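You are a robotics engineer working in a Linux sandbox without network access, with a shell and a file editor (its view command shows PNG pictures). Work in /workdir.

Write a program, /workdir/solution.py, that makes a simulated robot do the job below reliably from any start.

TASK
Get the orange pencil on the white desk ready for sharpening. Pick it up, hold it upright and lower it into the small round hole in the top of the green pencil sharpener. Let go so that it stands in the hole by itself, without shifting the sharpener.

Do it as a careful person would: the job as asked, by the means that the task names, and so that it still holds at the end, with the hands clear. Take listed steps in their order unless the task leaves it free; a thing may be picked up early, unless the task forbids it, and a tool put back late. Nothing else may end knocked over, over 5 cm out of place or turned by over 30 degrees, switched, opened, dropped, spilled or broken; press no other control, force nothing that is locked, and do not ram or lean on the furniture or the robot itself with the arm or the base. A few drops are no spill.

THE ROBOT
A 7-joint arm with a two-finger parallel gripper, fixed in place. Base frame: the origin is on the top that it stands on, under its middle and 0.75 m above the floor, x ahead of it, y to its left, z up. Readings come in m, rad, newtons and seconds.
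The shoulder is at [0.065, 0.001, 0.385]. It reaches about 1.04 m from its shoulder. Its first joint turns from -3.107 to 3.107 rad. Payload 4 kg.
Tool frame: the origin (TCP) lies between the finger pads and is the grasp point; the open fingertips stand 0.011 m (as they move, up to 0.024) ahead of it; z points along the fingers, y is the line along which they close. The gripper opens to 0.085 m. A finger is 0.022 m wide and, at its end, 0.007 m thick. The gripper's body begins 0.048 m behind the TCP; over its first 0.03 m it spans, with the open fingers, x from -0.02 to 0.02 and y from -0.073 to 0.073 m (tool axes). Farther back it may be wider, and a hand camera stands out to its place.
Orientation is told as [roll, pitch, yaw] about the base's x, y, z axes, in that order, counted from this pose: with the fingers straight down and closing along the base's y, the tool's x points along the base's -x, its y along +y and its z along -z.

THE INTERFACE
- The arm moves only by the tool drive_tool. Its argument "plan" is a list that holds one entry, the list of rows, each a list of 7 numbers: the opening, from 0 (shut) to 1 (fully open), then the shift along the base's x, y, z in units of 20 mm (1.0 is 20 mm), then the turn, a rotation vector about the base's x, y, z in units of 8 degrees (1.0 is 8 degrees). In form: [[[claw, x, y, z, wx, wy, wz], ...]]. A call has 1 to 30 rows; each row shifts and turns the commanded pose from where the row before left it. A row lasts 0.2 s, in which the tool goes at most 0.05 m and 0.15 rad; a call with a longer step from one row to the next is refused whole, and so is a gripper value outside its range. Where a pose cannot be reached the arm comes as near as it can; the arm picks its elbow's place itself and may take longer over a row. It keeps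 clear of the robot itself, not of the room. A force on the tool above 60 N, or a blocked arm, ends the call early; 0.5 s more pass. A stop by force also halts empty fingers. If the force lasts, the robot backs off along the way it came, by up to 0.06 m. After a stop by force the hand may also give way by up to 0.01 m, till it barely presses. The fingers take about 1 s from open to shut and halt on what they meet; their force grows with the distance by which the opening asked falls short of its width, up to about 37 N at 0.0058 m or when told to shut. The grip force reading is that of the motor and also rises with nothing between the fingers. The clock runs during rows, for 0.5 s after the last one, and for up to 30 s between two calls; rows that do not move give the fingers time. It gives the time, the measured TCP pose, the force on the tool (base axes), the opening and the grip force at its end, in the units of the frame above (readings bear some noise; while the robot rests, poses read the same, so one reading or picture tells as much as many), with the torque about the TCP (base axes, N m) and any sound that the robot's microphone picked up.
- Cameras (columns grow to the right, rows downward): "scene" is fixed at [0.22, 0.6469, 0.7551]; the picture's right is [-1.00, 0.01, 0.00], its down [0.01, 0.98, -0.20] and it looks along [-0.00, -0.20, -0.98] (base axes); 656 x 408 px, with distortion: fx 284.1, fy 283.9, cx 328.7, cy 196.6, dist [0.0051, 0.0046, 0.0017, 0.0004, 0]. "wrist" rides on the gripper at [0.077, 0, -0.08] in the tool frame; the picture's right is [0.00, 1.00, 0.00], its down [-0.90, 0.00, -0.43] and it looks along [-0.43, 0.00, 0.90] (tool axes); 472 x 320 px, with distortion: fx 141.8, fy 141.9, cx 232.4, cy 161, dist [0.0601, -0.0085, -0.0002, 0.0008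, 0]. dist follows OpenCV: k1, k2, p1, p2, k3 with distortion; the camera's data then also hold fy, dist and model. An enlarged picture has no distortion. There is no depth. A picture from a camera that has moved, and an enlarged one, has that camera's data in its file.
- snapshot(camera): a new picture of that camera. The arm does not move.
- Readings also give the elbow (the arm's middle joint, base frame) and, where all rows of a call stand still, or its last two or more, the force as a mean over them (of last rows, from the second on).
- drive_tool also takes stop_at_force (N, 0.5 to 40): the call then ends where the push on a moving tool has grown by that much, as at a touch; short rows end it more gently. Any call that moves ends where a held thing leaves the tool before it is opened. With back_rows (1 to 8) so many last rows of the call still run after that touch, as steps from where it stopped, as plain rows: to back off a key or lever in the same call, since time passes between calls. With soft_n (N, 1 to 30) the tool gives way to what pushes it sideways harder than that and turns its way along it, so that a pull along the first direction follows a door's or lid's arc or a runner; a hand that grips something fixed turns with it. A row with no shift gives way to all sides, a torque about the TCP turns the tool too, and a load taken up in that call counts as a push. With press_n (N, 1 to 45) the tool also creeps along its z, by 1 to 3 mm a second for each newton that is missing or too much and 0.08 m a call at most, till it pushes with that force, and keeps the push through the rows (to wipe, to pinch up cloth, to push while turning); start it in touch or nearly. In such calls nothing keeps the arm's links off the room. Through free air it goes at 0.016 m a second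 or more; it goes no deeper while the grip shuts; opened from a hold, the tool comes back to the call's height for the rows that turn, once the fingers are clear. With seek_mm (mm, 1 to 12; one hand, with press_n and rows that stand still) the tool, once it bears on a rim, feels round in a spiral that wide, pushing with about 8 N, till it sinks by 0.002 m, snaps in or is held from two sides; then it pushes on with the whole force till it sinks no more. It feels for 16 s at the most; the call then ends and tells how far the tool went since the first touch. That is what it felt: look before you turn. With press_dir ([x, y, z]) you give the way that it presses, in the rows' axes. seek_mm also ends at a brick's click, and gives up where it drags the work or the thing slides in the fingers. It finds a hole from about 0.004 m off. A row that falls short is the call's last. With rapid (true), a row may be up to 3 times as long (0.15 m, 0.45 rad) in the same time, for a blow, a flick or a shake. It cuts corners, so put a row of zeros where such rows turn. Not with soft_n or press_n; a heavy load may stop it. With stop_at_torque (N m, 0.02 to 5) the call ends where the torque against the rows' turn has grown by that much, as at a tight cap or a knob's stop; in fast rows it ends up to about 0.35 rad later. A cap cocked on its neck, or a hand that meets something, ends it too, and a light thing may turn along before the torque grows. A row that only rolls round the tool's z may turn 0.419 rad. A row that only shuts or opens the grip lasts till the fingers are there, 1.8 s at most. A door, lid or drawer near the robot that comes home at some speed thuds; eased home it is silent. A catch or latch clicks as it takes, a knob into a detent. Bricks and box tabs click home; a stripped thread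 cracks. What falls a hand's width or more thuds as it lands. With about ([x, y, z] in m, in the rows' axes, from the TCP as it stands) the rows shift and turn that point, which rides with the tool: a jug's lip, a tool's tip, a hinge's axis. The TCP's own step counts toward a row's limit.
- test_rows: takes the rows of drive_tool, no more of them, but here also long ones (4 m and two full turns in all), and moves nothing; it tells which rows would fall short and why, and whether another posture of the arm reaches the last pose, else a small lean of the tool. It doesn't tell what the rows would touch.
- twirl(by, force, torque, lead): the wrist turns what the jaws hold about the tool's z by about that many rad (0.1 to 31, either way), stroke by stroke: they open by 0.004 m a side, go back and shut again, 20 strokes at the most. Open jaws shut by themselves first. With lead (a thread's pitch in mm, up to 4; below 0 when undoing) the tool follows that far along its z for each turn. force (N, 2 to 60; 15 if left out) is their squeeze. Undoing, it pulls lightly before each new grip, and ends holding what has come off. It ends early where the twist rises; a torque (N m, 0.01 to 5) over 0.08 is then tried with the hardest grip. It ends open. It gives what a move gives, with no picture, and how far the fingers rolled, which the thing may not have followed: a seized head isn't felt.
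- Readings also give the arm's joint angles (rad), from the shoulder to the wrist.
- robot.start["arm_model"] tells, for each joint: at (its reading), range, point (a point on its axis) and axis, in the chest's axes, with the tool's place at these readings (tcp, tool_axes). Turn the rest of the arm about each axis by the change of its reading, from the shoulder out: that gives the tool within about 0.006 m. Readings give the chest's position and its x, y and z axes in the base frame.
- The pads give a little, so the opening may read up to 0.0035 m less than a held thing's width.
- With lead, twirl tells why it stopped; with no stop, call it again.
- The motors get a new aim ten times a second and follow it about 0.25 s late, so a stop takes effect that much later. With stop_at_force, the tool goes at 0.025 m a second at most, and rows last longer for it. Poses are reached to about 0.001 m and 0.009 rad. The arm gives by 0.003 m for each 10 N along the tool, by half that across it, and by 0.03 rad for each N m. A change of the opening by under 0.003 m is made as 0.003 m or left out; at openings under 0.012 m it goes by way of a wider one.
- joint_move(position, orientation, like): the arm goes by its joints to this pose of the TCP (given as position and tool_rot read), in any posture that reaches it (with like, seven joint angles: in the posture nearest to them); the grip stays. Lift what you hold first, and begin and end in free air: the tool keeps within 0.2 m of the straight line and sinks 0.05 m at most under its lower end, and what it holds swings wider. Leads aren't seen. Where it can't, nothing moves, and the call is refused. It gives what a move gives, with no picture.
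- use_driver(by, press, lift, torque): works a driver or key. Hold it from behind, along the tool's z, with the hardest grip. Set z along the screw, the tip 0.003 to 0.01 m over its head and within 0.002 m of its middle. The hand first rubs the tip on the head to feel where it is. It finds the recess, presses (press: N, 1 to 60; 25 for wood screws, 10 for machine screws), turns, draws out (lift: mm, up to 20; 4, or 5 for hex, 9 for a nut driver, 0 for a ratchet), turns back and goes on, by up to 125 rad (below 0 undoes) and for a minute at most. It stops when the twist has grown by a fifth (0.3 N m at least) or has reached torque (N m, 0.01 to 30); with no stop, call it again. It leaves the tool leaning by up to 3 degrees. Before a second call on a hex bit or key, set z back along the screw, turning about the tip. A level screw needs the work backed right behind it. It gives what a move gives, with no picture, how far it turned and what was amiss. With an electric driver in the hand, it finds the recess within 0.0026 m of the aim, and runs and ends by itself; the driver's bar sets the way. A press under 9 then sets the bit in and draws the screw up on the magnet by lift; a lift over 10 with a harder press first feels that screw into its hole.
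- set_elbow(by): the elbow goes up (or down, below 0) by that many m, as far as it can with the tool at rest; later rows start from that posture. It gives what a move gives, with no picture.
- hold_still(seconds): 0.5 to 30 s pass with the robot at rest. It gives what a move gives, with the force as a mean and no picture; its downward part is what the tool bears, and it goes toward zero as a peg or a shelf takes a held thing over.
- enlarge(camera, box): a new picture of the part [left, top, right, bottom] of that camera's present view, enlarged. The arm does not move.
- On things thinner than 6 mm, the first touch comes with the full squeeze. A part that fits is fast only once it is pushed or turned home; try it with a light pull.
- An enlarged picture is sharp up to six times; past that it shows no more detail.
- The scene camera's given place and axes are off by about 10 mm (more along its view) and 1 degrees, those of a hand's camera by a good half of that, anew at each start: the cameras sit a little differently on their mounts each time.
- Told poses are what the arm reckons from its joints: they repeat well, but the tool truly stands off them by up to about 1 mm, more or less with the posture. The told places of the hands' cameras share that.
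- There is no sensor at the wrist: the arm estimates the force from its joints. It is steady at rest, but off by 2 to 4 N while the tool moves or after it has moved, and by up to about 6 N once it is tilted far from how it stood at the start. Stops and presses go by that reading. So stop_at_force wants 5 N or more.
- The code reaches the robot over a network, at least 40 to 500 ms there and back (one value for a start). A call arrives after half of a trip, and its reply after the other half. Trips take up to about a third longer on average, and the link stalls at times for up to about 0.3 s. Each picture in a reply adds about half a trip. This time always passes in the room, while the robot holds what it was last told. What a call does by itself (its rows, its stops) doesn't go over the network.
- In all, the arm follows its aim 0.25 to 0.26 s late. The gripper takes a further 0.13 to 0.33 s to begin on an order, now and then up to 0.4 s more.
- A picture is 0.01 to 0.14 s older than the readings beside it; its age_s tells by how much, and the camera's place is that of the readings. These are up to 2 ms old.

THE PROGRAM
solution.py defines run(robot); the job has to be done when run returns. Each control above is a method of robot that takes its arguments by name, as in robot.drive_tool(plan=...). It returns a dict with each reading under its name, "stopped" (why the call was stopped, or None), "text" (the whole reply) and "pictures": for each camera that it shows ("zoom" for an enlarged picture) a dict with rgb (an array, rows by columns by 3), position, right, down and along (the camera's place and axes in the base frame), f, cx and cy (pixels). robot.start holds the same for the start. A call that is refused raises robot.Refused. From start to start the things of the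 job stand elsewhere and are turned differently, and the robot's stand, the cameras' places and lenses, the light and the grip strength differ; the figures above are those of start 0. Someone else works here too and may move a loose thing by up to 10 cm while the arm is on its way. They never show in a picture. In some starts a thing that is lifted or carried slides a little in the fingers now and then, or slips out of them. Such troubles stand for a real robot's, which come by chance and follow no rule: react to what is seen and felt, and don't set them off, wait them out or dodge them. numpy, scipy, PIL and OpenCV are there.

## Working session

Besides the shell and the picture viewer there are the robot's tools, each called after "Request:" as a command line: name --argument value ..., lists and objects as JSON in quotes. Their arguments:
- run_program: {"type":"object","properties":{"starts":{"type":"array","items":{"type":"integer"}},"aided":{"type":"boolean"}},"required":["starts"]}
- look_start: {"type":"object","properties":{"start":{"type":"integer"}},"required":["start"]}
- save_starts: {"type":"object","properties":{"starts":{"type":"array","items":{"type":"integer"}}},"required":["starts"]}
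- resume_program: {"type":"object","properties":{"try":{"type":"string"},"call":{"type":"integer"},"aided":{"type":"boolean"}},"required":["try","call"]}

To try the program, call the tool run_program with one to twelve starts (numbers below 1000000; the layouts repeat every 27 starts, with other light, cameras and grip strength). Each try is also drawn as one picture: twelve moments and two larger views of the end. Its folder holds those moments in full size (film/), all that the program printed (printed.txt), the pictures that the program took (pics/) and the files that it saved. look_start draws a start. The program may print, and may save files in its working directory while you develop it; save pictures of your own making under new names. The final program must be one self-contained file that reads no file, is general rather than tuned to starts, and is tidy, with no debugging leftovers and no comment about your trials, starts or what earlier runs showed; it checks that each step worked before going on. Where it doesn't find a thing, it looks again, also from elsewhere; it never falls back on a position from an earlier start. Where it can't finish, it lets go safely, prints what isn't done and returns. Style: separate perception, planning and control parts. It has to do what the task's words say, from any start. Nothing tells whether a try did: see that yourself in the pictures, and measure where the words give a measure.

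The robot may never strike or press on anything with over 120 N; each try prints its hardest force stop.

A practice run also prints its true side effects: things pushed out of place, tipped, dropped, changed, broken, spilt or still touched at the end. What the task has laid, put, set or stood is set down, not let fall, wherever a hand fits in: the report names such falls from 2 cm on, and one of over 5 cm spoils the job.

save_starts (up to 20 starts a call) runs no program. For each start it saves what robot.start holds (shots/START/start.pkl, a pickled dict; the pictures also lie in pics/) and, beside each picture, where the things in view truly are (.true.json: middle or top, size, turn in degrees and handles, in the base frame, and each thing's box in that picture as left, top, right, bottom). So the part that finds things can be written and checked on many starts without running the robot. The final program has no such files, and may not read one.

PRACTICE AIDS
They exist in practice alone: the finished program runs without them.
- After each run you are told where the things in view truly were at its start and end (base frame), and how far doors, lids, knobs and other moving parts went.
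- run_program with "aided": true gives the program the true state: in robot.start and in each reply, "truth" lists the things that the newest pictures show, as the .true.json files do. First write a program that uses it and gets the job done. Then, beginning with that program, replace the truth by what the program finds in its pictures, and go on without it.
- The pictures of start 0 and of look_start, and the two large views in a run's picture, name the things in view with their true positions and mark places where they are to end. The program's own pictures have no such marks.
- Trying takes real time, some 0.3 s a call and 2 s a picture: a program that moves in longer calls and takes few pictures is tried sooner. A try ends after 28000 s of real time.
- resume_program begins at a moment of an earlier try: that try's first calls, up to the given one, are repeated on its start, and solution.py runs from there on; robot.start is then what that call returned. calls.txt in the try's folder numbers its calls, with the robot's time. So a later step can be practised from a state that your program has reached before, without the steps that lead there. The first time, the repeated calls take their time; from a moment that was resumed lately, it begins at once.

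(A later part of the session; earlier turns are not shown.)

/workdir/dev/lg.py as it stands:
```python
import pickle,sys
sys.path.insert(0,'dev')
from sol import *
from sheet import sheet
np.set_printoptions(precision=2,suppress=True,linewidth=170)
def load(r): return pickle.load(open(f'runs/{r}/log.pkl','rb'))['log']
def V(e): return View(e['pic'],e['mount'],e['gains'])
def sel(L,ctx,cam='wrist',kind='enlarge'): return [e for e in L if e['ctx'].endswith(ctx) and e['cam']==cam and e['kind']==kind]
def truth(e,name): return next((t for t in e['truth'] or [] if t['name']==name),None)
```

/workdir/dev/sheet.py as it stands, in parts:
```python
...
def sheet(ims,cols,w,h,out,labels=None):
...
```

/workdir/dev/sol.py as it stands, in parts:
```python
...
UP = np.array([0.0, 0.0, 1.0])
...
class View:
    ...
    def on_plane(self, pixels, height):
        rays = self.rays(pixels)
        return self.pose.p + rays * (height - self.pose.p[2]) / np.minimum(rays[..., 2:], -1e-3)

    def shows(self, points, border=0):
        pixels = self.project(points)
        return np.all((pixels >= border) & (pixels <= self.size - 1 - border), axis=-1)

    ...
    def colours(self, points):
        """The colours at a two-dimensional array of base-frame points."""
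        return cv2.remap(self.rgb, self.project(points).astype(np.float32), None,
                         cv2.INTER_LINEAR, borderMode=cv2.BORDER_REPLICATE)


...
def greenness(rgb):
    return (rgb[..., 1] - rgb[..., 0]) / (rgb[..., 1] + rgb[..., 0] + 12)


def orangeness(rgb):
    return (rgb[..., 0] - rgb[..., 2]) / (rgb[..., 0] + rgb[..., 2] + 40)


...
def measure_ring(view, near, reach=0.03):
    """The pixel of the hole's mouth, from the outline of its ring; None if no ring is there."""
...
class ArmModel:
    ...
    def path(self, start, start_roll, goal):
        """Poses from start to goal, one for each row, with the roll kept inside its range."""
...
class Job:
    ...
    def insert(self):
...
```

```bash
cd /workdir && cat src/40_pencil.py src/50_stereo.py src/60_plan.py
```

```text
# ------------------------------------------------------------------------------------------------
# Perception: the pencil
# ------------------------------------------------------------------------------------------------

def spot_pencils(view, around, height=PENCIL_RADIUS, most=3):
    """Rough guesses at a lying pencil, likeliest first: thin orange bars between pale sides.
    Which end is the point is left open."""
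    step, side, third = 0.002, 6, 18
    grid = level_grid(level(around) + height * UP, 0.6, step)
    size = len(grid)
    middle = ((size - 1) / 2,) * 2
    orange = orangeness(view.colours(grid)) * view.shows(grid).astype(np.float32)
    best, heading = np.zeros_like(orange), np.zeros_like(orange)
    for degrees in range(0, 180, 3):
        spin = cv2.getRotationMatrix2D(middle, degrees, 1.0)
        bars = cv2.blur(cv2.warpAffine(orange, spin, (size, size)), (third + 1, 3))
        sides = np.maximum(np.roll(bars, side, 0), np.roll(bars, -side, 0))
        ridge = bars - sides - np.maximum(sides - 0.08, 0)
        thirds = np.stack([np.roll(ridge, shift, 1) for shift in (-third, 0, third)])
        score = np.minimum(thirds.mean(axis=0), 2 * thirds.min(axis=0))
        score = cv2.warpAffine(score, spin, (size, size), flags=cv2.WARP_INVERSE_MAP | cv2.INTER_LINEAR)
        heading[score > best] = np.radians(degrees)
        best = np.maximum(best, score)
    guesses = []
    while len(guesses) < most and best.max() > 0.06:
        row, col = np.unravel_index(np.argmax(best), best.shape)
        back = np.array([np.cos(heading[row, col]), np.sin(heading[row, col]), 0.0])
        guesses.append(Pencil(grid[row, col] - back * PENCIL_LENGTH / 2, back))
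        best[np.linalg.norm(grid - grid[row, col], axis=-1) < 0.06] = 0
    return guesses


def strip_points(view, pencil, stations, offsets):
    """Points beside the pencil's axis, square to the line of sight: one row for each station."""
    across = unit(np.cross(pencil.back, pencil.middle - view.pose.p))
    return pencil.at(stations)[:, None] + offsets[:, None] * across


class Trace(NamedTuple):
    """What one picture shows of the pencil: the pencil as it would be at the guessed distance
    from the camera, and the first and last point of its axis that were seen."""
    view: View
    pencil: Pencil
    seen: np.ndarray


def trace_barrel(view, guess, reach, last=PAINT_TO):
    """Follow the orange barrel within reach of a guess, up to `last` from the point. Its colour
    tells where it runs; as highlights can bleach it, its outline is any pair of sharp edges."""
    step, count = 0.0002, 40
    half = round(PENCIL_RADIUS / step)
    stations, rows = np.linspace(PAINT_FROM + 0.004, last - 0.003, count), np.arange(count)
    offsets = np.arange(-reach - 3 * PENCIL_RADIUS, reach + 3 * PENCIL_RADIUS, step)
    points = strip_points(view, guess, stations, offsets)
    rgb = np.mean([view.colours(points + shift * guess.back) for shift in (-0.0005, 0.0, 0.0005)], axis=0)

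    def lines_between(firsts, lasts):
        ends = np.array(list(product(firsts, lasts)))
        return np.linspace(ends[:, 0], ends[:, 1], count, axis=1).round().astype(int)

    orange = np.clip(orangeness(rgb), -0.05, 0.35) * view.shows(points)
    core = ndimage.uniform_filter1d(orange, 3 * half // 2, axis=1)
    flank = ndimage.uniform_filter1d(orange, half // 2, axis=1)
    ridge = core - np.maximum(np.roll(flank, 3 * half // 2, 1), np.roll(flank, -3 * half // 2, 1))
    columns = range(2 * half + 2, len(offsets) - 2 * half - 2, 3)
    lines = lines_between(columns, columns)
    line = lines[np.argmax(np.maximum(ridge[rows, lines], 0).sum(axis=1))]
    shown = rows[ridge[rows, line] > 0.07]
    if len(shown) < 12:
        return None

    change = np.linalg.norm(ndimage.gaussian_filter1d(np.sqrt(rgb + 10), 1.5, axis=1, order=1), axis=-1)
    change = np.sqrt(change)
    play = np.arange(-12, 13)
    lines = lines_between(line[0] + play, line[-1] + play)
    scores = [change[shown, lines[:, shown] - width].sum(axis=1) * change[shown, lines[:, shown] + width].sum(axis=1)
              for width in range(half - 2, half + 4)]
    line = lines[np.argmax(np.max(scores, axis=0) * ridge[shown, lines[:, shown]].sum(axis=1))]
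    axis = np.linspace(points[0, line[0]], points[-1, line[-1]], count)
    back = unit(axis[-1] - axis[0])
    return Trace(view, Pencil(axis[0] - stations[0] * back, back), axis[shown[[0, -1]]])


def find_point(view, pencil, reach):
    """The place on or just beside a pencil's supposed axis that shows dark lead, then even tan
    wood, then paint of another tint. None if there is no such place within reach of its point."""
    step = 0.0002
    stations = np.arange(-reach - LEAD_LENGTH, reach + PAINT_FROM + 0.01, step)
    points = strip_points(view, pencil, stations, np.arange(-0.007, 0.007, step))
    rgb = cv2.blur(view.colours(points), (3, 1))
    count = round(2 * reach / step)

    def over(image, first, last, combine=np.mean):
        """For each place of the point, the image's value between these distances from it."""
        windows = np.lib.stride_tricks.sliding_window_view(image, round((last - first) / step), axis=0)
        return combine(windows, axis=-1)[round((LEAD_LENGTH + first) / step):][:count]

    red = rgb[..., 0] + 10
    tint = rgb[..., 1:] / red[..., None]
    lead = over(red, -0.0022, -0.0006) < 0.65 * over(red, 0.003, 0.012)
    wood = over(orangeness(rgb) * view.shows(points), 0.002, 0.012, np.min) > 0.17
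    paint = np.linalg.norm(over(tint, PAINT_FROM - 0.004, PAINT_FROM) - over(tint, PAINT_FROM, PAINT_FROM + 0.004),
                           axis=-1) > 0.04
    contrast = 1 - over(red, -0.0016, 0) / over(red, 0, 0.0016)
    score = (contrast - 2 * over(tint, 0.003, 0.012, np.std).sum(axis=-1)) * (lead & wood & paint)
    if score.max() < 0.27:
        return None
    row = score.max(axis=1).argmax()
    weights = np.maximum(score[row] - 0.6 * score.max(), 0)
    return weights @ points[row + round(LEAD_LENGTH / step)] / weights.sum()


def slide_to_fit(view, pencil, scales):
    """Slide a traced pencil along itself until wood, paint, ferrule and rubber lie where the
    picture has them. Gives the misfit (0 is perfect), the pencil and its apparent scale."""
    step, reach = 0.0005, 0.06
    stations = np.arange(-0.04 - reach, scales[-1] * PENCIL_LENGTH + 0.02 + reach, step)
    offsets = PENCIL_RADIUS * np.r_[-2.0, 2.0, np.linspace(-0.7, 0.7, 5)]
    points = strip_points(view, pencil, stations, offsets)
    coloured = np.clip(ndimage.uniform_filter1d(orangeness(view.colours(points)), 3, axis=0) / 0.12 - 0.5, 0, 1)
    beside, along = coloured[:, :2].mean(axis=1), coloured[:, 2:].max(axis=1)
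    seen = view.shows(points[:, 4])
    model_at = np.arange(-0.028, PENCIL_LENGTH + 0.012, step)
    outside = (model_at < -LEAD_LENGTH) | (model_at > PENCIL_LENGTH)
    model = ((model_at > 0.001) & (model_at < PAINT_TO)) | ((model_at > RUBBER_FROM) & ~outside)
    shifts = np.arange(-reach, reach, step)
    fits = []
    for scale in scales:
        at = shifts[:, None] + scale * model_at
        error = np.interp(at, stations, along) - np.where(outside, np.interp(at, stations, beside), model)
        misfit = np.mean(np.where(np.interp(at, stations, seen) > 0.5, error ** 2, 0.2 * ~outside), axis=1)
        fits.append((misfit.min(), shifts[np.argmin(misfit)], scale))
    misfit, shift, scale = min(fits)
    return misfit, Pencil(pencil.at(shift), pencil.back), scale


def trace_whole(view, guess, reach=0.02):
    """Trace a pencil that shows from end to end, and tell its point from its rubber."""
    trace = trace_barrel(view, guess, reach)
    if trace is None:
        return None
    flipped = Pencil(trace.pencil.at(PENCIL_LENGTH), -trace.pencil.back)
    fits = sorted((slide_to_fit(view, way, np.arange(0.86, 1.2, 0.01)) for way in (trace.pencil, flipped)),
                  key=lambda fit: fit[0])
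    (misfit, pencil, scale), (other_misfit, _, _) = fits
    in_view = view.shows(pencil.at(np.array([0.0, scale * PENCIL_LENGTH]))).all()
    if not in_view or misfit > 0.04 or other_misfit - misfit < 0.025:
        return None
    nearer = Pencil(view.pose.p + (pencil.tip - view.pose.p) / scale, pencil.back)
    return trace_barrel(view, nearer, 0.003)


def trace_front(view, guess, station):
    """Trace the pencil from its point to `station`, where it passes between the pads."""
    tip = find_point(view, guess, 0.035)
    if tip is None:
        return None
    return Trace(view, Pencil(tip, unit(guess.at(station) - tip)), np.array([tip, guess.at(station)]))


def lay_like(trace, like=ON_DESK):
    """The traced pencil, if it rests on the same plane as the pencil `like`."""
    normal = axes(like.back, UP)[:, 0]
    eye = trace.view.pose.p
    rays = trace.pencil.at(np.array([0.0, PENCIL_LENGTH / 2])) - eye
    tip, middle = eye + rays * ((like.tip - eye) @ normal / (rays @ normal))[:, None]
    return Pencil(tip, unit(middle - tip))


def trace_standing(view, mouth):
    """Whether the orange barrel rises from the mouth of the hole, about upright."""
    trace = trace_barrel(view, Pencil(mouth - 0.012 * UP, UP), 0.022, 0.12)
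    return (trace is not None and np.linalg.norm(trace.pencil.at(0.012) - mouth) < 0.007
            and angle(trace.pencil.back, UP) < np.radians(14))


def fit_pencil(traces, prior, doubt):
    """The pencil that fits the traces, of which the first also fixes its point. `doubt` tells how
    far the prior may be off: sideways, in m, at the station `doubt[0]`, and in rad."""
    station, sideways, turned = doubt
    basis = axes(prior.back, np.cross(prior.back, traces[0].view.pose.p - prior.tip))

    def pencil_of(x):
        back = unit(basis @ np.r_[x[3:], 1.0])
        return Pencil(prior.at(station) + basis @ x[:3] - station * back, back)

    def residuals(x):
        pencil = pencil_of(x)
        parts = [x[:2] / sideways, x[3:] / turned]
        for view, _, points in traces:
            across = unit(np.cross(pencil.back, points - view.pose.p))
            parts.append(across @ (pencil.tip - view.pose.p) / 0.0003)
        view, seen, _ = traces[0]
        ray = unit(seen.tip - view.pose.p)
        lengthwise = unit(pencil.back - ray * (ray @ pencil.back))
        return np.concatenate(parts + [[lengthwise @ (pencil.tip - seen.tip) / 0.0005]])

    return pencil_of(least_squares(residuals, np.zeros(5), x_scale=[0.001] * 3 + [0.01] * 2).x)


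# ------------------------------------------------------------------------------------------------
# Perception: the things around
# ------------------------------------------------------------------------------------------------

def stereo_points(views, closest):
    """Base-frame points on edges and print, no nearer to the camera than `closest`, by a plane
    sweep through views that are shifted against the first one."""
    reference, *others = views = [view.undistorted() for view in views]
    window = (5, 5)

    def detail(view):
        root = np.sqrt(view.rgb + 10)
        return cv2.GaussianBlur(root, (0, 0), 0.7) - cv2.GaussianBlur(root, (0, 0), 2.5)

    def local_product(a, b):
        return cv2.blur(cv2.transform(a * b, np.ones((1, 3))), window)

    def per_depth(pixels):
        rays = reference.rays(pixels)
        return rays / (rays @ reference.pose.R[:, 2])[:, None]

    own, *images = map(detail, views)
    power = local_product(own, own)
    floor = 2 * np.percentile(power, 15) + 0.003
    slope = np.linalg.norm(np.hypot(*np.gradient(own, axis=(0, 1))), axis=-1)
    rows, cols = np.nonzero((slope > 0.8 * ndimage.maximum_filter(slope, 5)) & (power > floor))
    corners = np.float32([[0, 0], [1, 0], [0, 1], [1, 1]] * reference.size)
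    baseline = max(np.linalg.norm(view.pose.p - reference.pose.p) for view in others)
    step = 0.55 / (reference.focal[0] * baseline)
    nearness = np.arange(step, 1 / closest, step)
    scores = np.zeros((len(nearness), len(rows)))
    for score, near in zip(scores, nearness):
        for view, image in zip(others, images):
            there = view.project(reference.pose.p + per_depth(corners) / near).astype(np.float32)
            other = cv2.warpPerspective(image, cv2.getPerspectiveTransform(there, corners), reference.size)
            score += (2 * local_product(own, other) / (power + local_product(other, other) + floor))[rows, cols]
    scores /= len(others)
    best = np.clip(scores.argmax(axis=0), 1, len(nearness) - 2)
    before, peak, after = (scores[best + k, np.arange(len(rows))] for k in (-1, 0, 1))
    rival = np.where(np.abs(np.arange(len(nearness))[:, None] - best) > 4, scores, -1).max(axis=0)
    near = nearness[best] + step * np.clip((after - before) / (4 * peak - 2 * (before + after) + 1e-6), -0.5, 0.5)
    sure = (peak > 0.8) & (peak - rival > 0.15) & (near > 1.0)
    return reference.pose.p + per_depth(np.column_stack([cols, rows])[sure]) / near[sure, None]


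def raised_points(points, lowest, pencil):
    """Those stereo points that belong to things standing on the desk, other than the pencil."""
    points = points[(points[:, 2] > lowest) & (points[:, 2] < 0.5)]
    offsets = points - pencil.at(np.clip((points - pencil.tip) @ pencil.back, 0, PENCIL_LENGTH))
    points = points[np.linalg.norm(offsets * [1, 1, 0.4], axis=1) > 0.008]
    return points[KDTree(points).query_ball_point(points, 0.010, return_length=True) >= 3]


# ------------------------------------------------------------------------------------------------
# Planning
# ------------------------------------------------------------------------------------------------

class Surroundings:
    """Everything seen on the desk, taken as solid from there down."""
    CELL, HALF = 0.003, 0.66
    LEVELS = np.array([0.0, 0.016, 0.03, 0.045, 0.06, 0.09, 0.135, 0.17, 0.25, 0.55])
    TALL, TALL_MARGIN = 0.16, 0.012      # a tall thing may stand on a wider, featureless one

    def __init__(self, points, mouth):
        self.points, self.mouth = points, mouth
        grid = level_grid(level(mouth), self.HALF, self.CELL)
        self.corner = grid[0, 0, :2]
        from_hole = np.linalg.norm(grid - level(mouth), axis=-1)
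        heights = np.select([from_hole < 0.06, from_hole < 0.075], [SHARPENER_HEIGHT + RING_HEIGHT, 0.015])
        np.maximum.at(heights, self._cells(points, len(grid)), points[:, 2])
        tall = heights > self.TALL
        if tall.any():
            heights[ndimage.distance_transform_edt(~tall) * self.CELL < self.TALL_MARGIN] = self.LEVELS[-1]
        self.distances = np.stack([ndimage.distance_transform_edt(heights <= floor) * self.CELL
                                   if np.any(heights > floor) else np.ones_like(heights)
                                   for floor in self.LEVELS[:-1]], axis=-1)

    def with_sharpener_at(self, mouth):
        its_own = np.linalg.norm(level(self.points - self.mouth), axis=1) < 0.1
        return Surroundings(self.points + np.outer(its_own, level(mouth - self.mouth)), mouth)

    def with_standing_pencil(self):
        top = level_grid(self.mouth + (PENCIL_LENGTH - HOLE_DEPTH) * UP, 0.009, self.CELL)
        return Surroundings(np.vstack([self.points, top.reshape(-1, 3)]), self.mouth)

    def _cells(self, points, size):
        cells = np.clip(np.round((points[..., :2] - self.corner) / self.CELL).astype(int), 0, size - 1)
        return cells[..., 1], cells[..., 0]

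    def clearance(self, pose, balls):
        """The least gap between these (x, y, z, radius) balls of the tool frame and the things."""
        centres = pose.to_base(balls[:, :3])
        beside = self.distances[self._cells(centres, len(self.distances))]
        above = np.maximum(centres[:, 2:] - self.LEVELS[1:], 0)
        return np.min(np.hypot(beside, above).min(axis=1) - balls[:, 3])


def fingertip_reach(opening):
    """How far the fingertips stand ahead of the TCP; they swing forward as they close."""
    return np.sqrt(0.0575 ** 2 - (0.037 - (MAX_OPENING - opening) / 2) ** 2) - 0.033


def hand_balls(opening, held=None):
    """The hand, the wrist and a held pencil as (x, y, z, radius) balls in the tool frame."""
    tip, half, share = fingertip_reach(opening), opening / 2, opening / MAX_OPENING
    finger = [(half + 0.004, tip - 0.004, 0.004), (half + 0.006, tip - 0.018, 0.006),
              (half + 0.008, tip - 0.032, 0.008), (half + 0.024, tip - 0.051, 0.008),
              (0.041 + 0.024 * share, -0.046 - 0.017 * share, 0.008),
              (0.056 + 0.009 * share, -0.064 - 0.022 * share, 0.008)]
    balls = [(x, side * y, z, r) for y, z, r in finger for side in (-1, 1) for x in (-0.008, 0.008)]
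    balls += [(0, 0, z, 0.042) for z in (-0.095, -0.125)]
    balls += [(0, 0, z, 0.047) for z in (-0.16, -0.2, -0.24)] + [(0, 0, -0.3, 0.055)]
    balls += [(0.082, 0, -0.095, 0.024)] + [(0.058, y, -0.165, 0.026) for y in (-0.025, 0, 0.025)]
    if held is not None:
        balls += [(*point, PENCIL_RADIUS) for point in held.at(np.linspace(0, PENCIL_LENGTH, 12))]
    return np.array(balls)


class ArmModel:
    """The arm with its elbow up, to foresee how far its elbow and wrist have to bend and roll."""

    def __init__(self, start):
        model = start["arm_model"]
        points = np.array(model["point"])
        self.shoulder = np.array(start["chest position"]) + points[1]
        self.upper_arm = np.linalg.norm(points[3] - points[1])
        self.forearm = np.linalg.norm(points[5] - points[3])
        self.hand = np.linalg.norm(model["tcp"] - points[5])
        self.limits = np.array(model["range"])[[3, 5, 6], 1]

    def outward(self, point):
        return unit(level(point - self.shoulder))

    def _links(self, point, z):
        """The line from shoulder to wrist, the elbow's bend and the forearm's direction."""
        span = point - self.hand * z - self.shoulder
        a, b, c = self.upper_arm, self.forearm, np.linalg.norm(span)
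        elbow = np.arccos(np.clip((c * c - a * a - b * b) / (2 * a * b), -1, 1))
        droop = np.arccos(np.clip((c * c + b * b - a * a) / (2 * b * c), -1, 1))
        return span, elbow, axes(span, -UP) @ np.array([np.sin(droop), 0, np.cos(droop)])

    def joints(self, pose):
        """The seven joint angles at this pose."""
        z = pose.R[:, 2]
        span, elbow, forearm = self._links(pose.p, z)
        bend_way, x = z @ axes(forearm, np.cross(np.cross(UP, span), forearm)), pose.R[:, 0] @ axes(z, forearm)
        return np.array([np.arctan2(span[1], span[0]), angle(UP, forearm) - elbow, 0.0, elbow,
                         np.arctan2(-bend_way[1], bend_way[0]), angle(forearm, z), np.arctan2(-x[1], x[0])])

    def roll(self, pose, near=0.0):
        """The wrist's roll at this pose, counted within half a turn of `near`."""
        return near + (self.joints(pose)[6] - near + np.pi) % (2 * np.pi) - np.pi

    def pose(self, point, z, roll):
        return Pose(point, axes(z, self._links(point, unit(z))[2]) @ turn(-roll * UP))

    def strain(self, pose):
        """By how many rad the pose leaves the easy range of the elbow and the wrist's bend."""
        elbow, wrist = self.joints(pose)[[3, 5]]
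        return max(0, elbow - self.limits[0] + 0.15, 0.3 - elbow, wrist - self.limits[1] + 0.12, 0.3 - wrist)

    def path(self, start, start_roll, goal):
        """Poses from start to goal, one for each row, with the roll kept inside its range."""
        own_roll, goal_roll = self.roll(start, start_roll), self.roll(goal)
        if abs(goal_roll) > self.limits[2] - 0.1 and goal_roll * own_roll < 0:
            goal_roll -= np.copysign(2 * np.pi, goal_roll)
        tilt = swing(start.R[:, 2], goal.R[:, 2])
        rows = 1
        while True:
            poses = [self.pose(start.p + t * (goal.p - start.p), turn(t * tilt) @ start.R[:, 2],
                               own_roll + t * (goal_roll - own_roll)) for t in np.linspace(0, 1, rows + 1)]
            longest = max(max(np.linalg.norm(b.p - a.p) / 0.04, np.linalg.norm(turn_between(a.R, b.R)) / 0.13)
                          for a, b in zip(poses, poses[1:]))
            if longest <= 1:
                return poses[1:], goal_roll
            if rows > 400:
                raise Trouble("the wrist has no smooth way to the next pose")
            rows = int(np.ceil(rows * longest))


def clear_spot(model, mouth):
    """A place on the desk beyond the sharpener, with room to turn the hand."""
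    return level(mouth) + 0.16 * model.outward(mouth)


def plan_route(model, around, balls, start, start_roll, goal):
    """The simplest, lowest route that keeps clear: direct, over the top, or by way of the spot
    where there is room to turn."""
    def raised(pose, height):
        return [pose.shifted((height - pose.p[2]) * UP)] if height > pose.p[2] + 0.01 else []

    def moved(pose, height):
        point = clear_spot(model, around.mouth) + max(height, min(pose.p[2], 0.26)) * UP
        return [model.pose(point, pose.R[:, 2], model.roll(pose))]

    options = [[]]
    for height in (0.10, 0.18, 0.27):
        up, down = raised(start, height), raised(goal, height)
        away, toward = moved(start, height), moved(goal, height)
        options += [away, toward, up + down, up + away, toward + down, up + away + toward + down]
    wanted = min(0.03, around.clearance(start, balls) - 0.003, around.clearance(goal, balls) - 0.003)
    routes = []
    for stops in options:
        poses, roll = [start], start_roll
        for stop in stops + [goal]:
            leg, roll = model.path(poses[-1], roll, stop)
            poses += leg
        lack = max(0, wanted - min(around.clearance(pose, balls) for pose in poses))
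        strain = max(map(model.strain, poses)) - max(model.strain(start), model.strain(goal))
        routes.append((lack + 0.1 * strain, poses[1:]))
        if routes[-1][0] < 0.001:
            break
    fault, poses = min(routes, key=lambda route: route[0])
    if fault > 0.025:
        raise Trouble("there is no clear route to the next pose")
    return poses


def fit_to_insert(held, station):
    """Whether a pencil held like this reaches the hole's floor, with its point in the hand
    camera's view."""
    ahead = held.tip - HAND_CAMERA
    return 0.059 < station < 0.135 and ahead[0] < 0.26 * ahead[2]


class Grasp(NamedTuple):
    """The pencil's point is on the camera's side of the hand, so that the camera sees it go in."""
    station: float      # how far from the point the pads take it
    lean: float         # how far the fingers slant toward the point
    opening: float
    offset: float       # of the hand from the pencil, along the tool's y: closing draws it away

    def pose(self, pencil, opening):
        """The pose, at this opening, at which the pads' lowest corners just clear the desk."""
        down = unit(pencil.back * (pencil.back @ UP) - UP)
        R = axes(np.cos(self.lean) * down - np.sin(self.lean) * pencil.back, -pencil.back)
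        corner = np.array([0.011 * np.clip(-self.lean / 0.1, -1, 1), -self.offset, fingertip_reach(opening)])
        return Pose(pencil.at(self.station) + (PENCIL_RADIUS - 0.0003) * down - R @ corner, R)

    def held(self):
        """The pencil in the tool frame, once the fingers have closed."""
        return ON_DESK.in_tool(self._replace(offset=0.0).pose(ON_DESK, 2 * PENCIL_RADIUS))


def plan_grasp(model, around, pencil, failed):
    """The plainest grasp that keeps the hand clear and away from the places where it has failed.
    Beside a wall the hand stands off to one side. In a tight spot the pencil is taken near an
    end, to be laid down elsewhere."""
    spreads = [(0.028, 0.0), (0.020, 0.0)] + [(opening, side * (opening / 2 - 0.008))
                                              for opening in (0.04, 0.06, MAX_OPENING) for side in (-1, 1)]
    ranked = []
    for station, lean, (opening, offset) in product(np.arange(0.03, 0.151, 0.01), np.radians([0, 7, 15, 22, 30]),
                                                    spreads):
        grasp = Grasp(station, lean, opening, offset)
        pose = grasp.pose(pencil, opening)
        gap = min(around.clearance(grasp.pose(pencil, w), hand_balls(w))
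                  for w in (opening, opening / 2, 2 * PENCIL_RADIUS))
        cost = (300 * max(0, 0.008 - gap) + 40 * max(0, 0.025 - gap) + 25 * abs(offset)
                + 15 * abs(opening - 0.028) + 20 * abs(station - 0.085) + (6 * lean if offset else 1.5 * abs(lean - np.radians(15)))
                + 20 * model.strain(pose) + 1.0 * (not fit_to_insert(grasp.held(), station))
                + 100 * sum(max(0, 0.03 - np.linalg.norm(place - pose.p)) for place in failed))
        ranked.append((cost, gap, grasp))
    _, gap, grasp = min(ranked)
    if gap < -0.005:
        raise Trouble("the hand does not fit round the pencil where it lies")
    return grasp


def plan_lay_down(model, around, grasp, held):
    """The pose that lays the held pencil on the desk where there is most room."""
    outward = model.outward(around.mouth)
    across = np.cross(UP, outward)
    ranked = []
    for out, aside, degrees in product((-0.02, 0.01), (-0.03, 0.0, 0.03), (-110, -90, -70, 70, 90, 110)):
        back = turn(np.radians(degrees) * UP) @ outward
        middle = clear_spot(model, around.mouth) + out * outward + aside * across + PENCIL_RADIUS * UP
        pencil = Pencil(middle - back * grasp.station, back)
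        pose = grasp._replace(offset=0.0).pose(pencil, 2 * PENCIL_RADIUS)
        ranked.append((min(around.clearance(pose, hand_balls(0.03, way)) for way in (held, grasp.held())), pose))
    return max(ranked, key=lambda item: item[0])[1]


def upright_pose(held, side, tip):
    """The pose that holds the pencil upright with its point at `tip` and the hand toward `side`."""
    R = axes(UP, -side) @ axes(held.back, UP).T
    return Pose(tip - R @ held.tip, R)


def plan_side(model, around, held, mouth, scene_camera):
    """The side of the hole for the hand: easy for the arm, clear of things, and such that the
    scene camera looks across the hand camera's line of sight."""
    toward_scene = unit(level(scene_camera - mouth))
    ranked = []
    for degrees in np.r_[85:121:5, -115:-84:5]:
        side = turn(np.radians(degrees) * UP) @ model.outward(mouth)
        pose = upright_pose(held, side, mouth - HOLE_DEPTH * UP)
        crossing_angle = abs(np.cross(side, toward_scene)[2])
        cost = (20 * model.strain(pose) + 200 * max(0, 0.02 - around.clearance(pose, hand_balls(0.06)))
                + 4 * max(0, 0.7 - crossing_angle) + 0.01 * abs(abs(degrees) - 105) + 0.5 * (degrees < 0))
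        ranked.append((cost, degrees, side))
    return min(ranked)[2]


def viewing_pose(model, target, distance, z, roll, aside=0.0):
    """A pose with the target in the hand camera's clear view, that far from the camera and by
    the slope `aside` to the picture's right."""
    in_tool = HAND_CAMERA + distance * unit(np.array([-0.15, aside, 1.0]))
    pose = model.pose(target - distance * unit(z), z, roll)
    for _ in range(3):
        pose = model.pose(target - pose.R @ in_tool, z, roll)
    return pose
```

```bash
cd /workdir && grep 'check_by\|TROUBLE' runs/012_start31/printed.txt | cut -c1-200 | head -20; python3 - <<'E'
import sys; sys.path.insert(0,'dev')
from lg import *
L=load('012_start31')
ims=[];lab=[]
for i,e in enumerate(L):
    if e['cam']=='scene' and 'find_ring' in e['ctx']:
        print(i,e['n'],e['ctx'],e['kind'],None if e['mouth'] is None else 1000*e['mouth'], e['pic']['rgb'].shape)
        if len(ims)<16: ims.append(e['pic']['rgb']); lab.append(f"{i} {e['ctx'][:22]}")
sheet(ims,4,400,250,'dev/o.png',lab)
E
```

```text
* check_by_wrist [0.4 0.3 0. ]
* check_by_scene True
* check_by_scene True
* check_by_wrist [0.5 0.4 0. ]
* check_by_scene True
* TROUBLE in ['pick', 'approach', 'check_by_scene', 'sharpener_moved'] the sharpener has been moved
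* TROUBLE in ['survey', 'check_by_wrist', 'sharpener_moved'] the sharpener has been moved
* check_by_wrist [-0.6 -0.  -0.1]
* check_by_scene True
* TROUBLE in ['pick', 'approach', 'check_by_scene', 'sharpener_moved'] the sharpener has been moved
* TROUBLE in ['survey', 'check_by_wrist', 'sharpener_moved'] the sharpener has been moved
* check_by_wrist [-0.3  0.  -0.1]
* check_by_scene True
* TROUBLE in ['pick', 'approach', 'check_by_scene', 'sharpener_moved'] the sharpener has been moved
* TROUBLE in ['survey', 'check_by_wrist', 'sharpener_moved'] the sharpener has been moved
* check_by_wrist [-0.1  0.3 -0.1]
* check_by_scene True
* TROUBLE in ['pick', 'approach', 'check_by_scene', 'sharpener_moved'] the sharpener has been moved
* TROUBLE in ['survey', 'check_by_wrist', 'sharpener_moved'] the sharpener has been moved
* check_by_wrist [-0.4  0.2 -0.1]
0 1 find_sharpener/find_ring snapshot None (408, 656, 3)
1 2 find_sharpener/find_ring enlarge None (412, 656, 3)
2 3 find_sharpener/find_ring enlarge None (412, 656, 3)
29 48 survey/check_by_scene/find_ring snapshot [264.92 334.98 125.32] (408, 656, 3)
30 49 survey/check_by_scene/find_ring enlarge [264.92 334.98 125.32] (412, 656, 3)
37 59 pick/approach/check_by_scene/find_ring snapshot [264.92 334.98 125.32] (408, 656, 3)
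38 60 pick/approach/check_by_scene/find_ring enlarge [264.92 334.98 125.32] (412, 656, 3)
55 109 survey/check_by_scene/find_ring snapshot [264.92 334.98 125.32] (408, 656, 3)
56 110 survey/check_by_scene/find_ring enlarge [264.92 334.98 125.32] (412, 656, 3)
63 123 pick/approach/check_by_scene/find_ring snapshot [264.92 334.98 125.32] (408, 656, 3)
64 124 pick/approach/check_by_scene/find_ring enlarge [264.92 334.98 125.32] (412, 656, 3)
65 125 pick/approach/check_by_scene/find_ring enlarge [264.92 334.98 125.32] (412, 656, 3)
91 168 survey/check_by_scene/find_ring snapshot [266.06 335.15 125.  ] (408, 656, 3)
92 169 survey/check_by_scene/find_ring enlarge [266.06 335.15 125.  ] (412, 656, 3)
99 182 pick/approach/check_by_scene/find_ring snapshot [266.06 335.15 125.  ] (408, 656, 3)
100 183 pick/approach/check_by_scene/find_ring enlarge [266.06 335.15 125.  ] (412, 656, 3)
101 184 pick/approach/check_by_scene/find_ring enlarge [266.06 335.15 125.  ] (412, 656, 3)
127 227 survey/check_by_scene/find_ring snapshot [265.67 335.11 125.  ] (408, 656, 3)
128 228 survey/check_by_scene/find_ring enlarge [265.67 335.11 125.  ] (412, 656, 3)
135 241 pick/approach/check_by_scene/find_ring snapshot [265.67 335.11 125.  ] (408, 656, 3)
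136 242 pick/approach/check_by_scene/find_ring enlarge [265.67 335.11 125.  ] (412, 656, 3)
137 243 pick/approach/check_by_scene/find_ring enlarge [265.67 335.11 125.  ] (412, 656, 3)
163 286 survey/check_by_scene/find_ring snapshot [265.57 334.84 125.  ] (408, 656, 3)
164 287 survey/check_by_scene/find_ring enlarge [265.57 334.84 125.  ] (412, 656, 3)
171 300 pick/approach/check_by_scene/find_ring snapshot [265.57 334.84 125.  ] (408, 656, 3)
172 301 pick/approach/check_by_scene/find_ring enlarge [265.57 334.84 125.  ] (412, 656, 3)
173 302 pick/approach/check_by_scene/find_ring enlarge [265.57 334.84 125.  ] (412, 656, 3)
199 345 survey/check_by_scene/find_ring snapshot [265.89 334.95 125.  ] (408, 656, 3)
200 346 survey/check_by_scene/find_ring enlarge [265.89 334.95 125.  ] (412, 656, 3)
207 359 pick/approach/check_by_scene/find_ring snapshot [265.89 334.95 125.  ] (408, 656, 3)
208 360 pick/approach/check_by_scene/find_ring enlarge [265.89 334.95 125.  ] (412, 656, 3)
209 361 pick/approach/check_by_scene/find_ring enlarge [265.89 334.95 125.  ] (412, 656, 3)
```

View /workdir/dev/o.png

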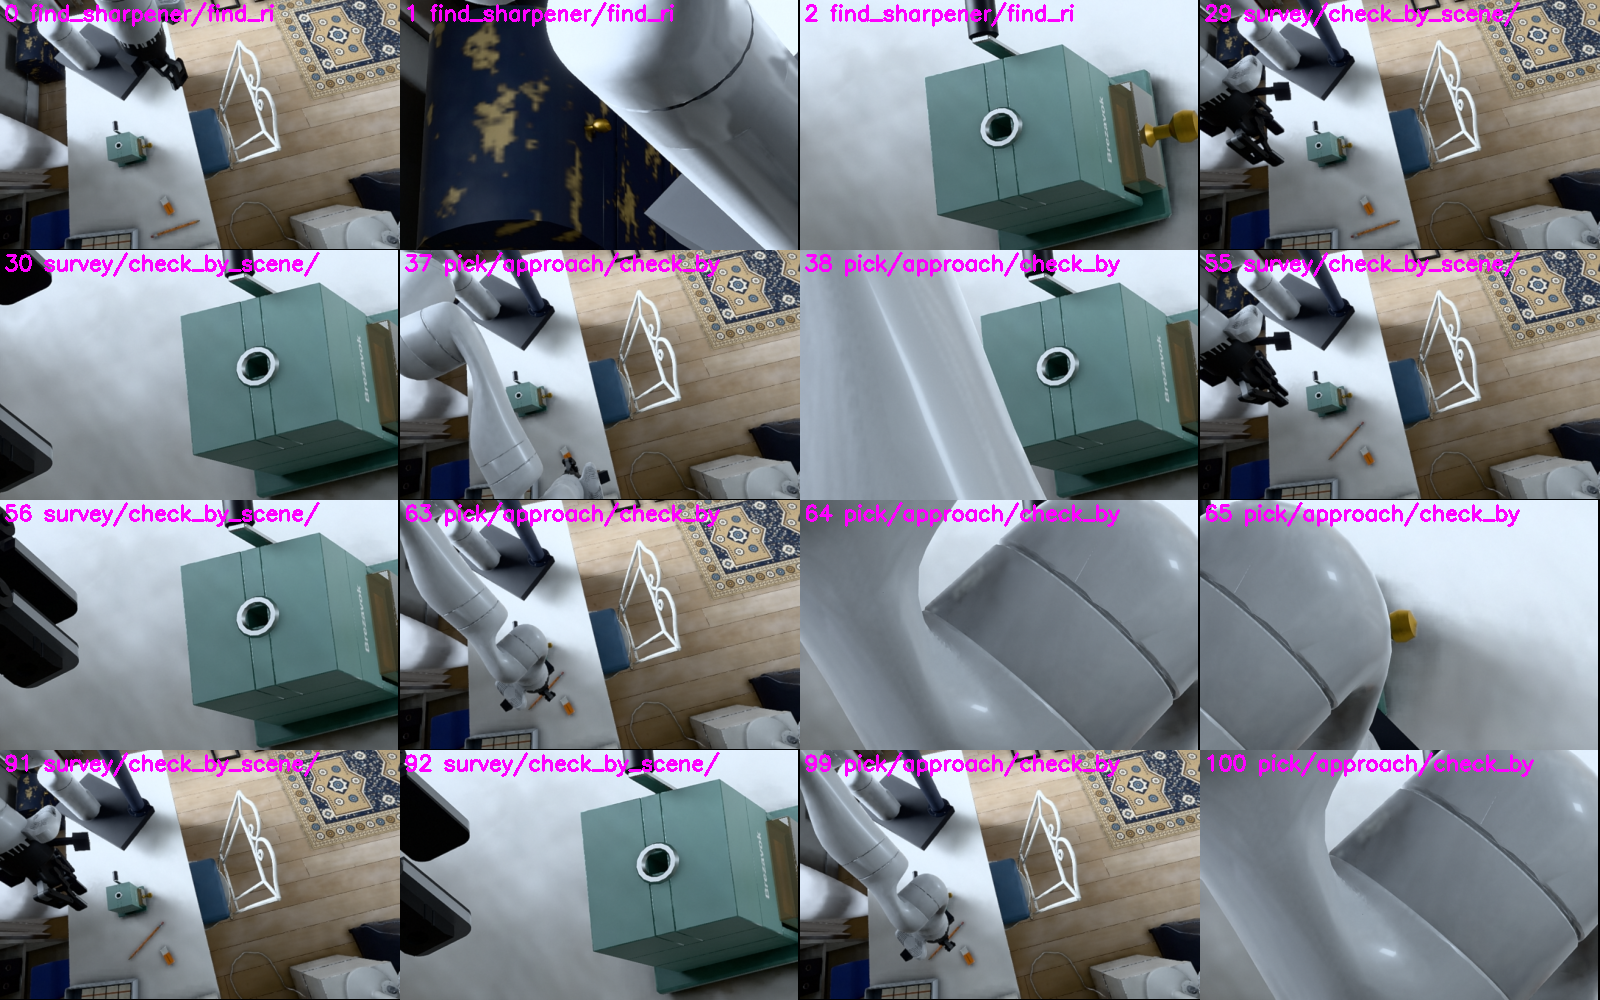

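```bash
cd /workdir; cat > dev/r1.py <<'E'
import sys,glob,os; sys.path.insert(0,'dev')
from lg import *
from multiprocessing import Pool
def feats(v,m):
    b=np.linspace(0,2*np.pi,72,endpoint=False); o=np.column_stack([np.cos(b),np.sin(b),0*b])
    def band(rs,z): 
        P=m+z*UP+np.array(rs)[:,None,None]*o[None]; return v.colours(P).reshape(-1,3)[v.shows(P).ravel()]
    ar=band([.016,.02,.024],0); rg=band([.0085,.0095],.003); ce=band([.001,.003],0)
    return [np.median(greenness(ar)),np.percentile(greenness(ar),25),np.median(ar[:,1]),np.median(ar[:,2]/ar[:,1].clip(1)),np.median(greenness(rg)),np.median(orangeness(rg)),np.median(rg[:,1]),np.median(ce[:,1])]
def f(r):
    out=[]
    L=load(r)
    hole=None
    for e in L:
        t=truth(e,'sharpener hole')
        if t: hole=np.array(t['top']); break
    if hole is None: return out
    for i,e in enumerate(L):
        if e['kind']=='enlarge' and e['ctx'].endswith('find_ring'):
            v=V(e); c=v.on_plane(v.size/2,.125)
            near=e['mouth'] if (e['mouth'] is not None and L[i-1]['kind']=='snapshot') else c
            px=measure_ring(v,near,.04)
            if px is None: out.append((r,i,e['cam'],e['ctx'],None,None)); continue
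            m=v.on_plane(px,.125)
            out.append((r,i,e['cam'],e['ctx'],np.linalg.norm(m-hole),feats(v,m)))
    return out
if __name__=='__main__':
    runs=[os.path.basename(os.path.dirname(p)) for p in sorted(glob.glob('runs/0*/log.pkl')) if os.path.basename(os.path.dirname(p))>='006']
    with Pool(6) as p: R=sum(p.map(f,runs),[])
    pickle.dump(R,open('dev/r1.pkl','wb'))
    np.set_printoptions(precision=3)
    for cam in('scene','wrist'):
        G=np.array([r[5] for r in R if r[2]==cam and r[4] is not None and r[4]<.03])
        print(cam,len(G),'none',sum(r[2]==cam and r[4] is None for r in R)); print(np.percentile(G,[0,1,50,99,100],axis=0))
    for r in R:
        if r[4] is not None and r[4]>=.03: print(r[:4],round(r[4],3),np.array(r[5]))
E
nproc; time python3 dev/r1.py
```

```text
2
scene 0 none 22Traceback (most recent call last):
  File "/workdir/dev/r1.py", line 34, in <module>
    print(cam,len(G),'none',sum(r[2]==cam and r[4] is None for r in R)); print(np.percentile(G,[0,1,50,99,100],axis=0))
                                                                               ~~~~~~~~~~~~~^^^^^^^^^^^^^^^^^^^^^^^^^^
    return _quantile_unchecked(
        a, q, axis, out, overwrite_input, method, keepdims, weights)
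    return _ureduce(a,
                    func=_quantile_ureduce_func,
    ...<5 lines>...
                    overwrite_input=overwrite_input,
                    method=method)
    r = func(a, **kwargs)
    result = _quantile(arr,
                       quantiles=q,
    ...<2 lines>...
                       out=out,
                       weights=wgt)
    slices_having_nans = np.isnan(arr[-1, ...])
                                  ~~~^^^^^^^^^
IndexError: index -1 is out of bounds for axis 0 with size 0

real	0m4.393s
user	0m5.814s
sys	0m2.008s
```

```bash
cd /workdir && ls runs | tr '\n' ' '; python3 - <<'E'
import sys; sys.path.insert(0,'dev')
from lg import *
L=load('012_start31')
print(L[0]['truth'])
R=pickle.load(open('dev/r1.pkl','rb')); print(len(R)); print(R[:5])
E
ls runs/012_start31
```

```text
003_start0 004_start23 004_start4 004_start9 005_start10 005_start7 005_start9 006_start0 006_start1 006_start11 006_start12 006_start15 006_start2 006_start20 006_start3 006_start4 006_start5 006_start6 006_start8 007_start0 007_start2 007_start3 007_start6 008_start11 008_start12 008_start15 008_start20 008_start24 008_start8 009_start12 010_start11 011_start11 011_start12 011_start16 011_start18 012_start28 012_start31 012_start32 012_start34 012_start36 012_start37 012_start40 012_start41 012_start44 012_start46 012_start48 012_start49 [{'name': 'pencil', 'centre': [0.399, 0.63, 0.004], 'size': [0.172, 0.008, 0.008], 'yaw': 138.0, 'tilt': 0, 'foot_top_z': [0.0, 0.008]}, {'name': 'sharpener hole', 'top': [0.265, 0.336, 0.085], 'size': [0.011, 0.011], 'yaw': 45.0}, {'name': 'sharpener crank', 'centre': [0.223, 0.294, 0.122], 'handles': [[0.217, 0.288, 0.135]], 'moves': 'turns', 'axis': [-0.71, -0.71, 0.0], 'pivot': [0.237, 0.308, 0.09], 'now': 0.0, 'shut_open':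 [0.0, 360.0]}, {'name': 'pencil sharpener', 'centre': [0.265, 0.336, 0.063], 'size': [0.1, 0.11, 0.125], 'yaw': -135.0, 'tilt': 0, 'foot_top_z': [0.0, 0.125]}, {'name': 'shavings drawer', 'centre': [0.239, 0.362, 0.028], 'handles': [[0.209, 0.392, 0.03]], 'moves': 'slides', 'axis': [-0.71, 0.71, 0.0], 'now': 0.0, 'shut_open': [0.0, 0.052]}]
402
[('007_start0', 1, 'scene', 'find_sharpener/find_ring', np.float64(0.04136067207073993), [np.float32(0.074917674), np.float32(0.07070061), np.float32(157.75894), np.float32(0.9613272), np.float32(0.018525414), np.float32(-0.025140561), np.float32(240.8022), np.float32(15.8501625)]), ('007_start0', 3, 'wrist', 'calibrate/find_ring', np.float64(0.040265235795873815), [np.float32(0.12645334), np.float32(0.12266476), np.float32(148.16736), np.float32(0.92797405), np.float32(0.0014714713), np.float32(0.008747534), np.float32(153.17987), np.float32(21.655571)]), ('007_start0', 5, 'wrist', 'calibrate/find_ring', np.float64(0.040190914083927436), [np.float32(0.12630376), np.float32(0.121233694), np.float32(155.95404), np.float32(0.9306582), np.float32(0.0011396267), np.float32(0.010882801), np.float32(141.3041), np.float32(7.298644)]), ('007_start0', 7, 'wrist', 'calibrate/find_ring', np.float64(0.040111266859083956), [np.float32(0.08208945), np.float32(0.066127785), np.float32(182.18039), np.float32(0.96268785), np.float32(0.017444994), np.float32(-0.02499632), np.float32(246.11009), np.float32(22.66919)]), ('007_start0', 9, 'wrist', 'calibrate/find_ring', np.float64(0.04024562302740457), [np.float32(0.12364422), np.float32(0.11749347), np.float32(141.36017), np.float32(0.93056524), np.float32(0.0076759933), np.float32(0.0023155597), np.float32(143.45517), np.float32(23.664768)])]
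calls.txt
film
film.png
log.pkl
pics
printed.txt
solution.py
```

```bash
cd /workdir && sed -i 's/np.linalg.norm(m-hole)/np.linalg.norm((m-hole)[:2])/; s/Pool(6)/Pool(2)/' dev/r1.py && sed -i "s/>='006'\]/>='006']/" dev/r1.py && python3 dev/r1.py; python3 - <<'E'
import sys,glob; sys.path.insert(0,'dev')
from lg import *
for r in ['006_start0','012_start28','012_start49']:
    L=load(r); print(r,len(L),set(e['ctx'] for e in L))
E
```

```text
scene 124 none 22
[[  0.067   0.061  69.275   0.9     0.002  -0.099  46.873   5.091]
 [  0.07    0.066  78.729   0.911   0.003  -0.099  57.113   5.561]
 [  0.131   0.127 135.222   0.949   0.013  -0.012 161.015  14.385]
 [  0.198   0.189 190.225   1.081   0.05    0.008 253.507  22.466]
 [  0.204   0.198 192.23    1.081   0.05    0.015 254.221  23.62 ]]
wrist 243 none 8
[[  0.057   0.046  74.603   0.879  -0.031  -0.044  62.043   1.491]
 [  0.083   0.066  82.296   0.885  -0.015  -0.036  72.201   2.989]
 [  0.139   0.134 130.353   0.945   0.008  -0.003 123.035  16.844]
 [  0.178   0.169 177.425   0.977   0.026   0.053 245.171  84.679]
 [  0.191   0.182 182.787   0.986   0.031   0.073 248.697 111.326]]
('012_start31', 65, 'scene', 'pick/approach/check_by_scene/find_ring') 0.128 [  0.044   0.042 149.738   1.113   0.014  -0.014 142.768  55.279]
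('012_start31', 101, 'scene', 'pick/approach/check_by_scene/find_ring') 0.128 [  0.043   0.042 146.026   1.113   0.02   -0.032 148.155  54.992]
('012_start31', 137, 'scene', 'pick/approach/check_by_scene/find_ring') 0.13 [  0.044   0.042 125.699   1.105   0.003   0.037 104.222  58.513]
('012_start31', 173, 'scene', 'pick/approach/check_by_scene/find_ring') 0.128 [  0.044   0.042 148.109   1.112   0.018  -0.027 147.724  55.519]
('012_start31', 209, 'scene', 'pick/approach/check_by_scene/find_ring') 0.128 [  0.044   0.042 149.346   1.113   0.019  -0.02  143.456  55.519]
006_start0 162 {'calibrate/sight_mouth', 'pick/approach', 'insert/hover/refine_mouth/watch_sharpener', 'insert/hover/refine_mouth/sight_mouth', 'survey', 'survey/find_pencil', 'survey/sight_mouth', 'pick/approach/watch_sharpener', 'find_sharpener', 'pick/trace_point', 'pick/approach/trace_point', 'survey/watch_sharpener'}
012_start28 63 {'survey/check_by_wrist/find_ring', 'insert/line_up/measure_hold', 'find_sharpener/find_ring', 'pick/approach/lies_between_fingers/trace_point', 'survey/find_pencil/search_pencil/trace_pencil', 'pick/approach', 'survey/find_pencil/search_pencil', 'pick/approach/trace_pencil', 'pick/approach/check_by_scene/find_ring', 'insert/line_up/confirm_mouth/check_by_wrist/find_ring', 'insert/line_up/measure_hold/trace_point', 'pick/trace_point', 'stands_in_hole', 'insert/line_up/confirm_mouth/check_by_scene/find_ring', 'survey', 'survey/check_by_scene/find_ring', 'calibrate/find_ring'}
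012_start49 54 {'survey/check_by_wrist/find_ring', 'insert/line_up/measure_hold', 'find_sharpener/find_ring', 'pick/approach/lies_between_fingers/trace_point', 'survey/find_pencil/search_pencil/trace_pencil', 'pick/approach', 'survey/find_pencil/search_pencil', 'pick/approach/trace_pencil', 'pick/approach/check_by_scene/find_ring', 'insert/line_up/confirm_mouth/check_by_wrist/find_ring', 'insert/line_up/measure_hold/trace_point', 'pick/trace_point', 'stands_in_hole', 'insert/line_up/confirm_mouth/check_by_scene/find_ring', 'survey', 'survey/check_by_scene/find_ring', 'calibrate/find_ring'}
```

```bash
cd /workdir && python3 - <<'E'
import re
s=open('dev/r1.py').read()
s=s.replace("ce=band([.001,.003],0)","ce=band([.001,.002,.003,.004],0); mid=band([.003,.005,.007,.009],.002)")
s=s.replace("    return [np.median(greenness(ar)),","    return [np.percentile(ce.max(1),15)/np.median(ar[:,1]),np.percentile(ce.max(1),50)/np.median(ar[:,1]),np.median(greenness(ar))-np.median(greenness(rg)),np.mean(orangeness(mid)>.15),np.median(orangeness(mid))]\n    return [np.median(greenness(ar)),")
open('dev/r2.py','w').write(s)
E
python3 dev/r2.py
```

```text
scene 124 none 22
[[ 0.043  0.06   0.047  0.    -0.16 ]
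 [ 0.044  0.069  0.049  0.    -0.16 ]
 [ 0.079  0.107  0.113  0.    -0.09 ]
 [ 0.125  0.157  0.19   0.12   0.006]
 [ 0.127  0.159  0.195  0.17   0.019]]
wrist 243 none 8
[[ 0.002  0.017  0.046  0.    -0.159]
 [ 0.007  0.037  0.066  0.    -0.158]
 [ 0.085  0.131  0.133  0.    -0.078]
 [ 0.286  0.535  0.175  0.01   0.012]
 [ 0.921  1.005  0.189  0.028  0.025]]
('012_start31', 65, 'scene', 'pick/approach/check_by_scene/find_ring') 0.128 [0.393 0.461 0.03  0.733 0.55 ]
('012_start31', 101, 'scene', 'pick/approach/check_by_scene/find_ring') 0.128 [0.414 0.482 0.023 0.622 0.382]
('012_start31', 137, 'scene', 'pick/approach/check_by_scene/find_ring') 0.13 [0.523 0.584 0.041 0.84  0.562]
('012_start31', 173, 'scene', 'pick/approach/check_by_scene/find_ring') 0.128 [0.4   0.472 0.026 0.691 0.468]
('012_start31', 209, 'scene', 'pick/approach/check_by_scene/find_ring') 0.128 [0.395 0.469 0.025 0.729 0.543]
```

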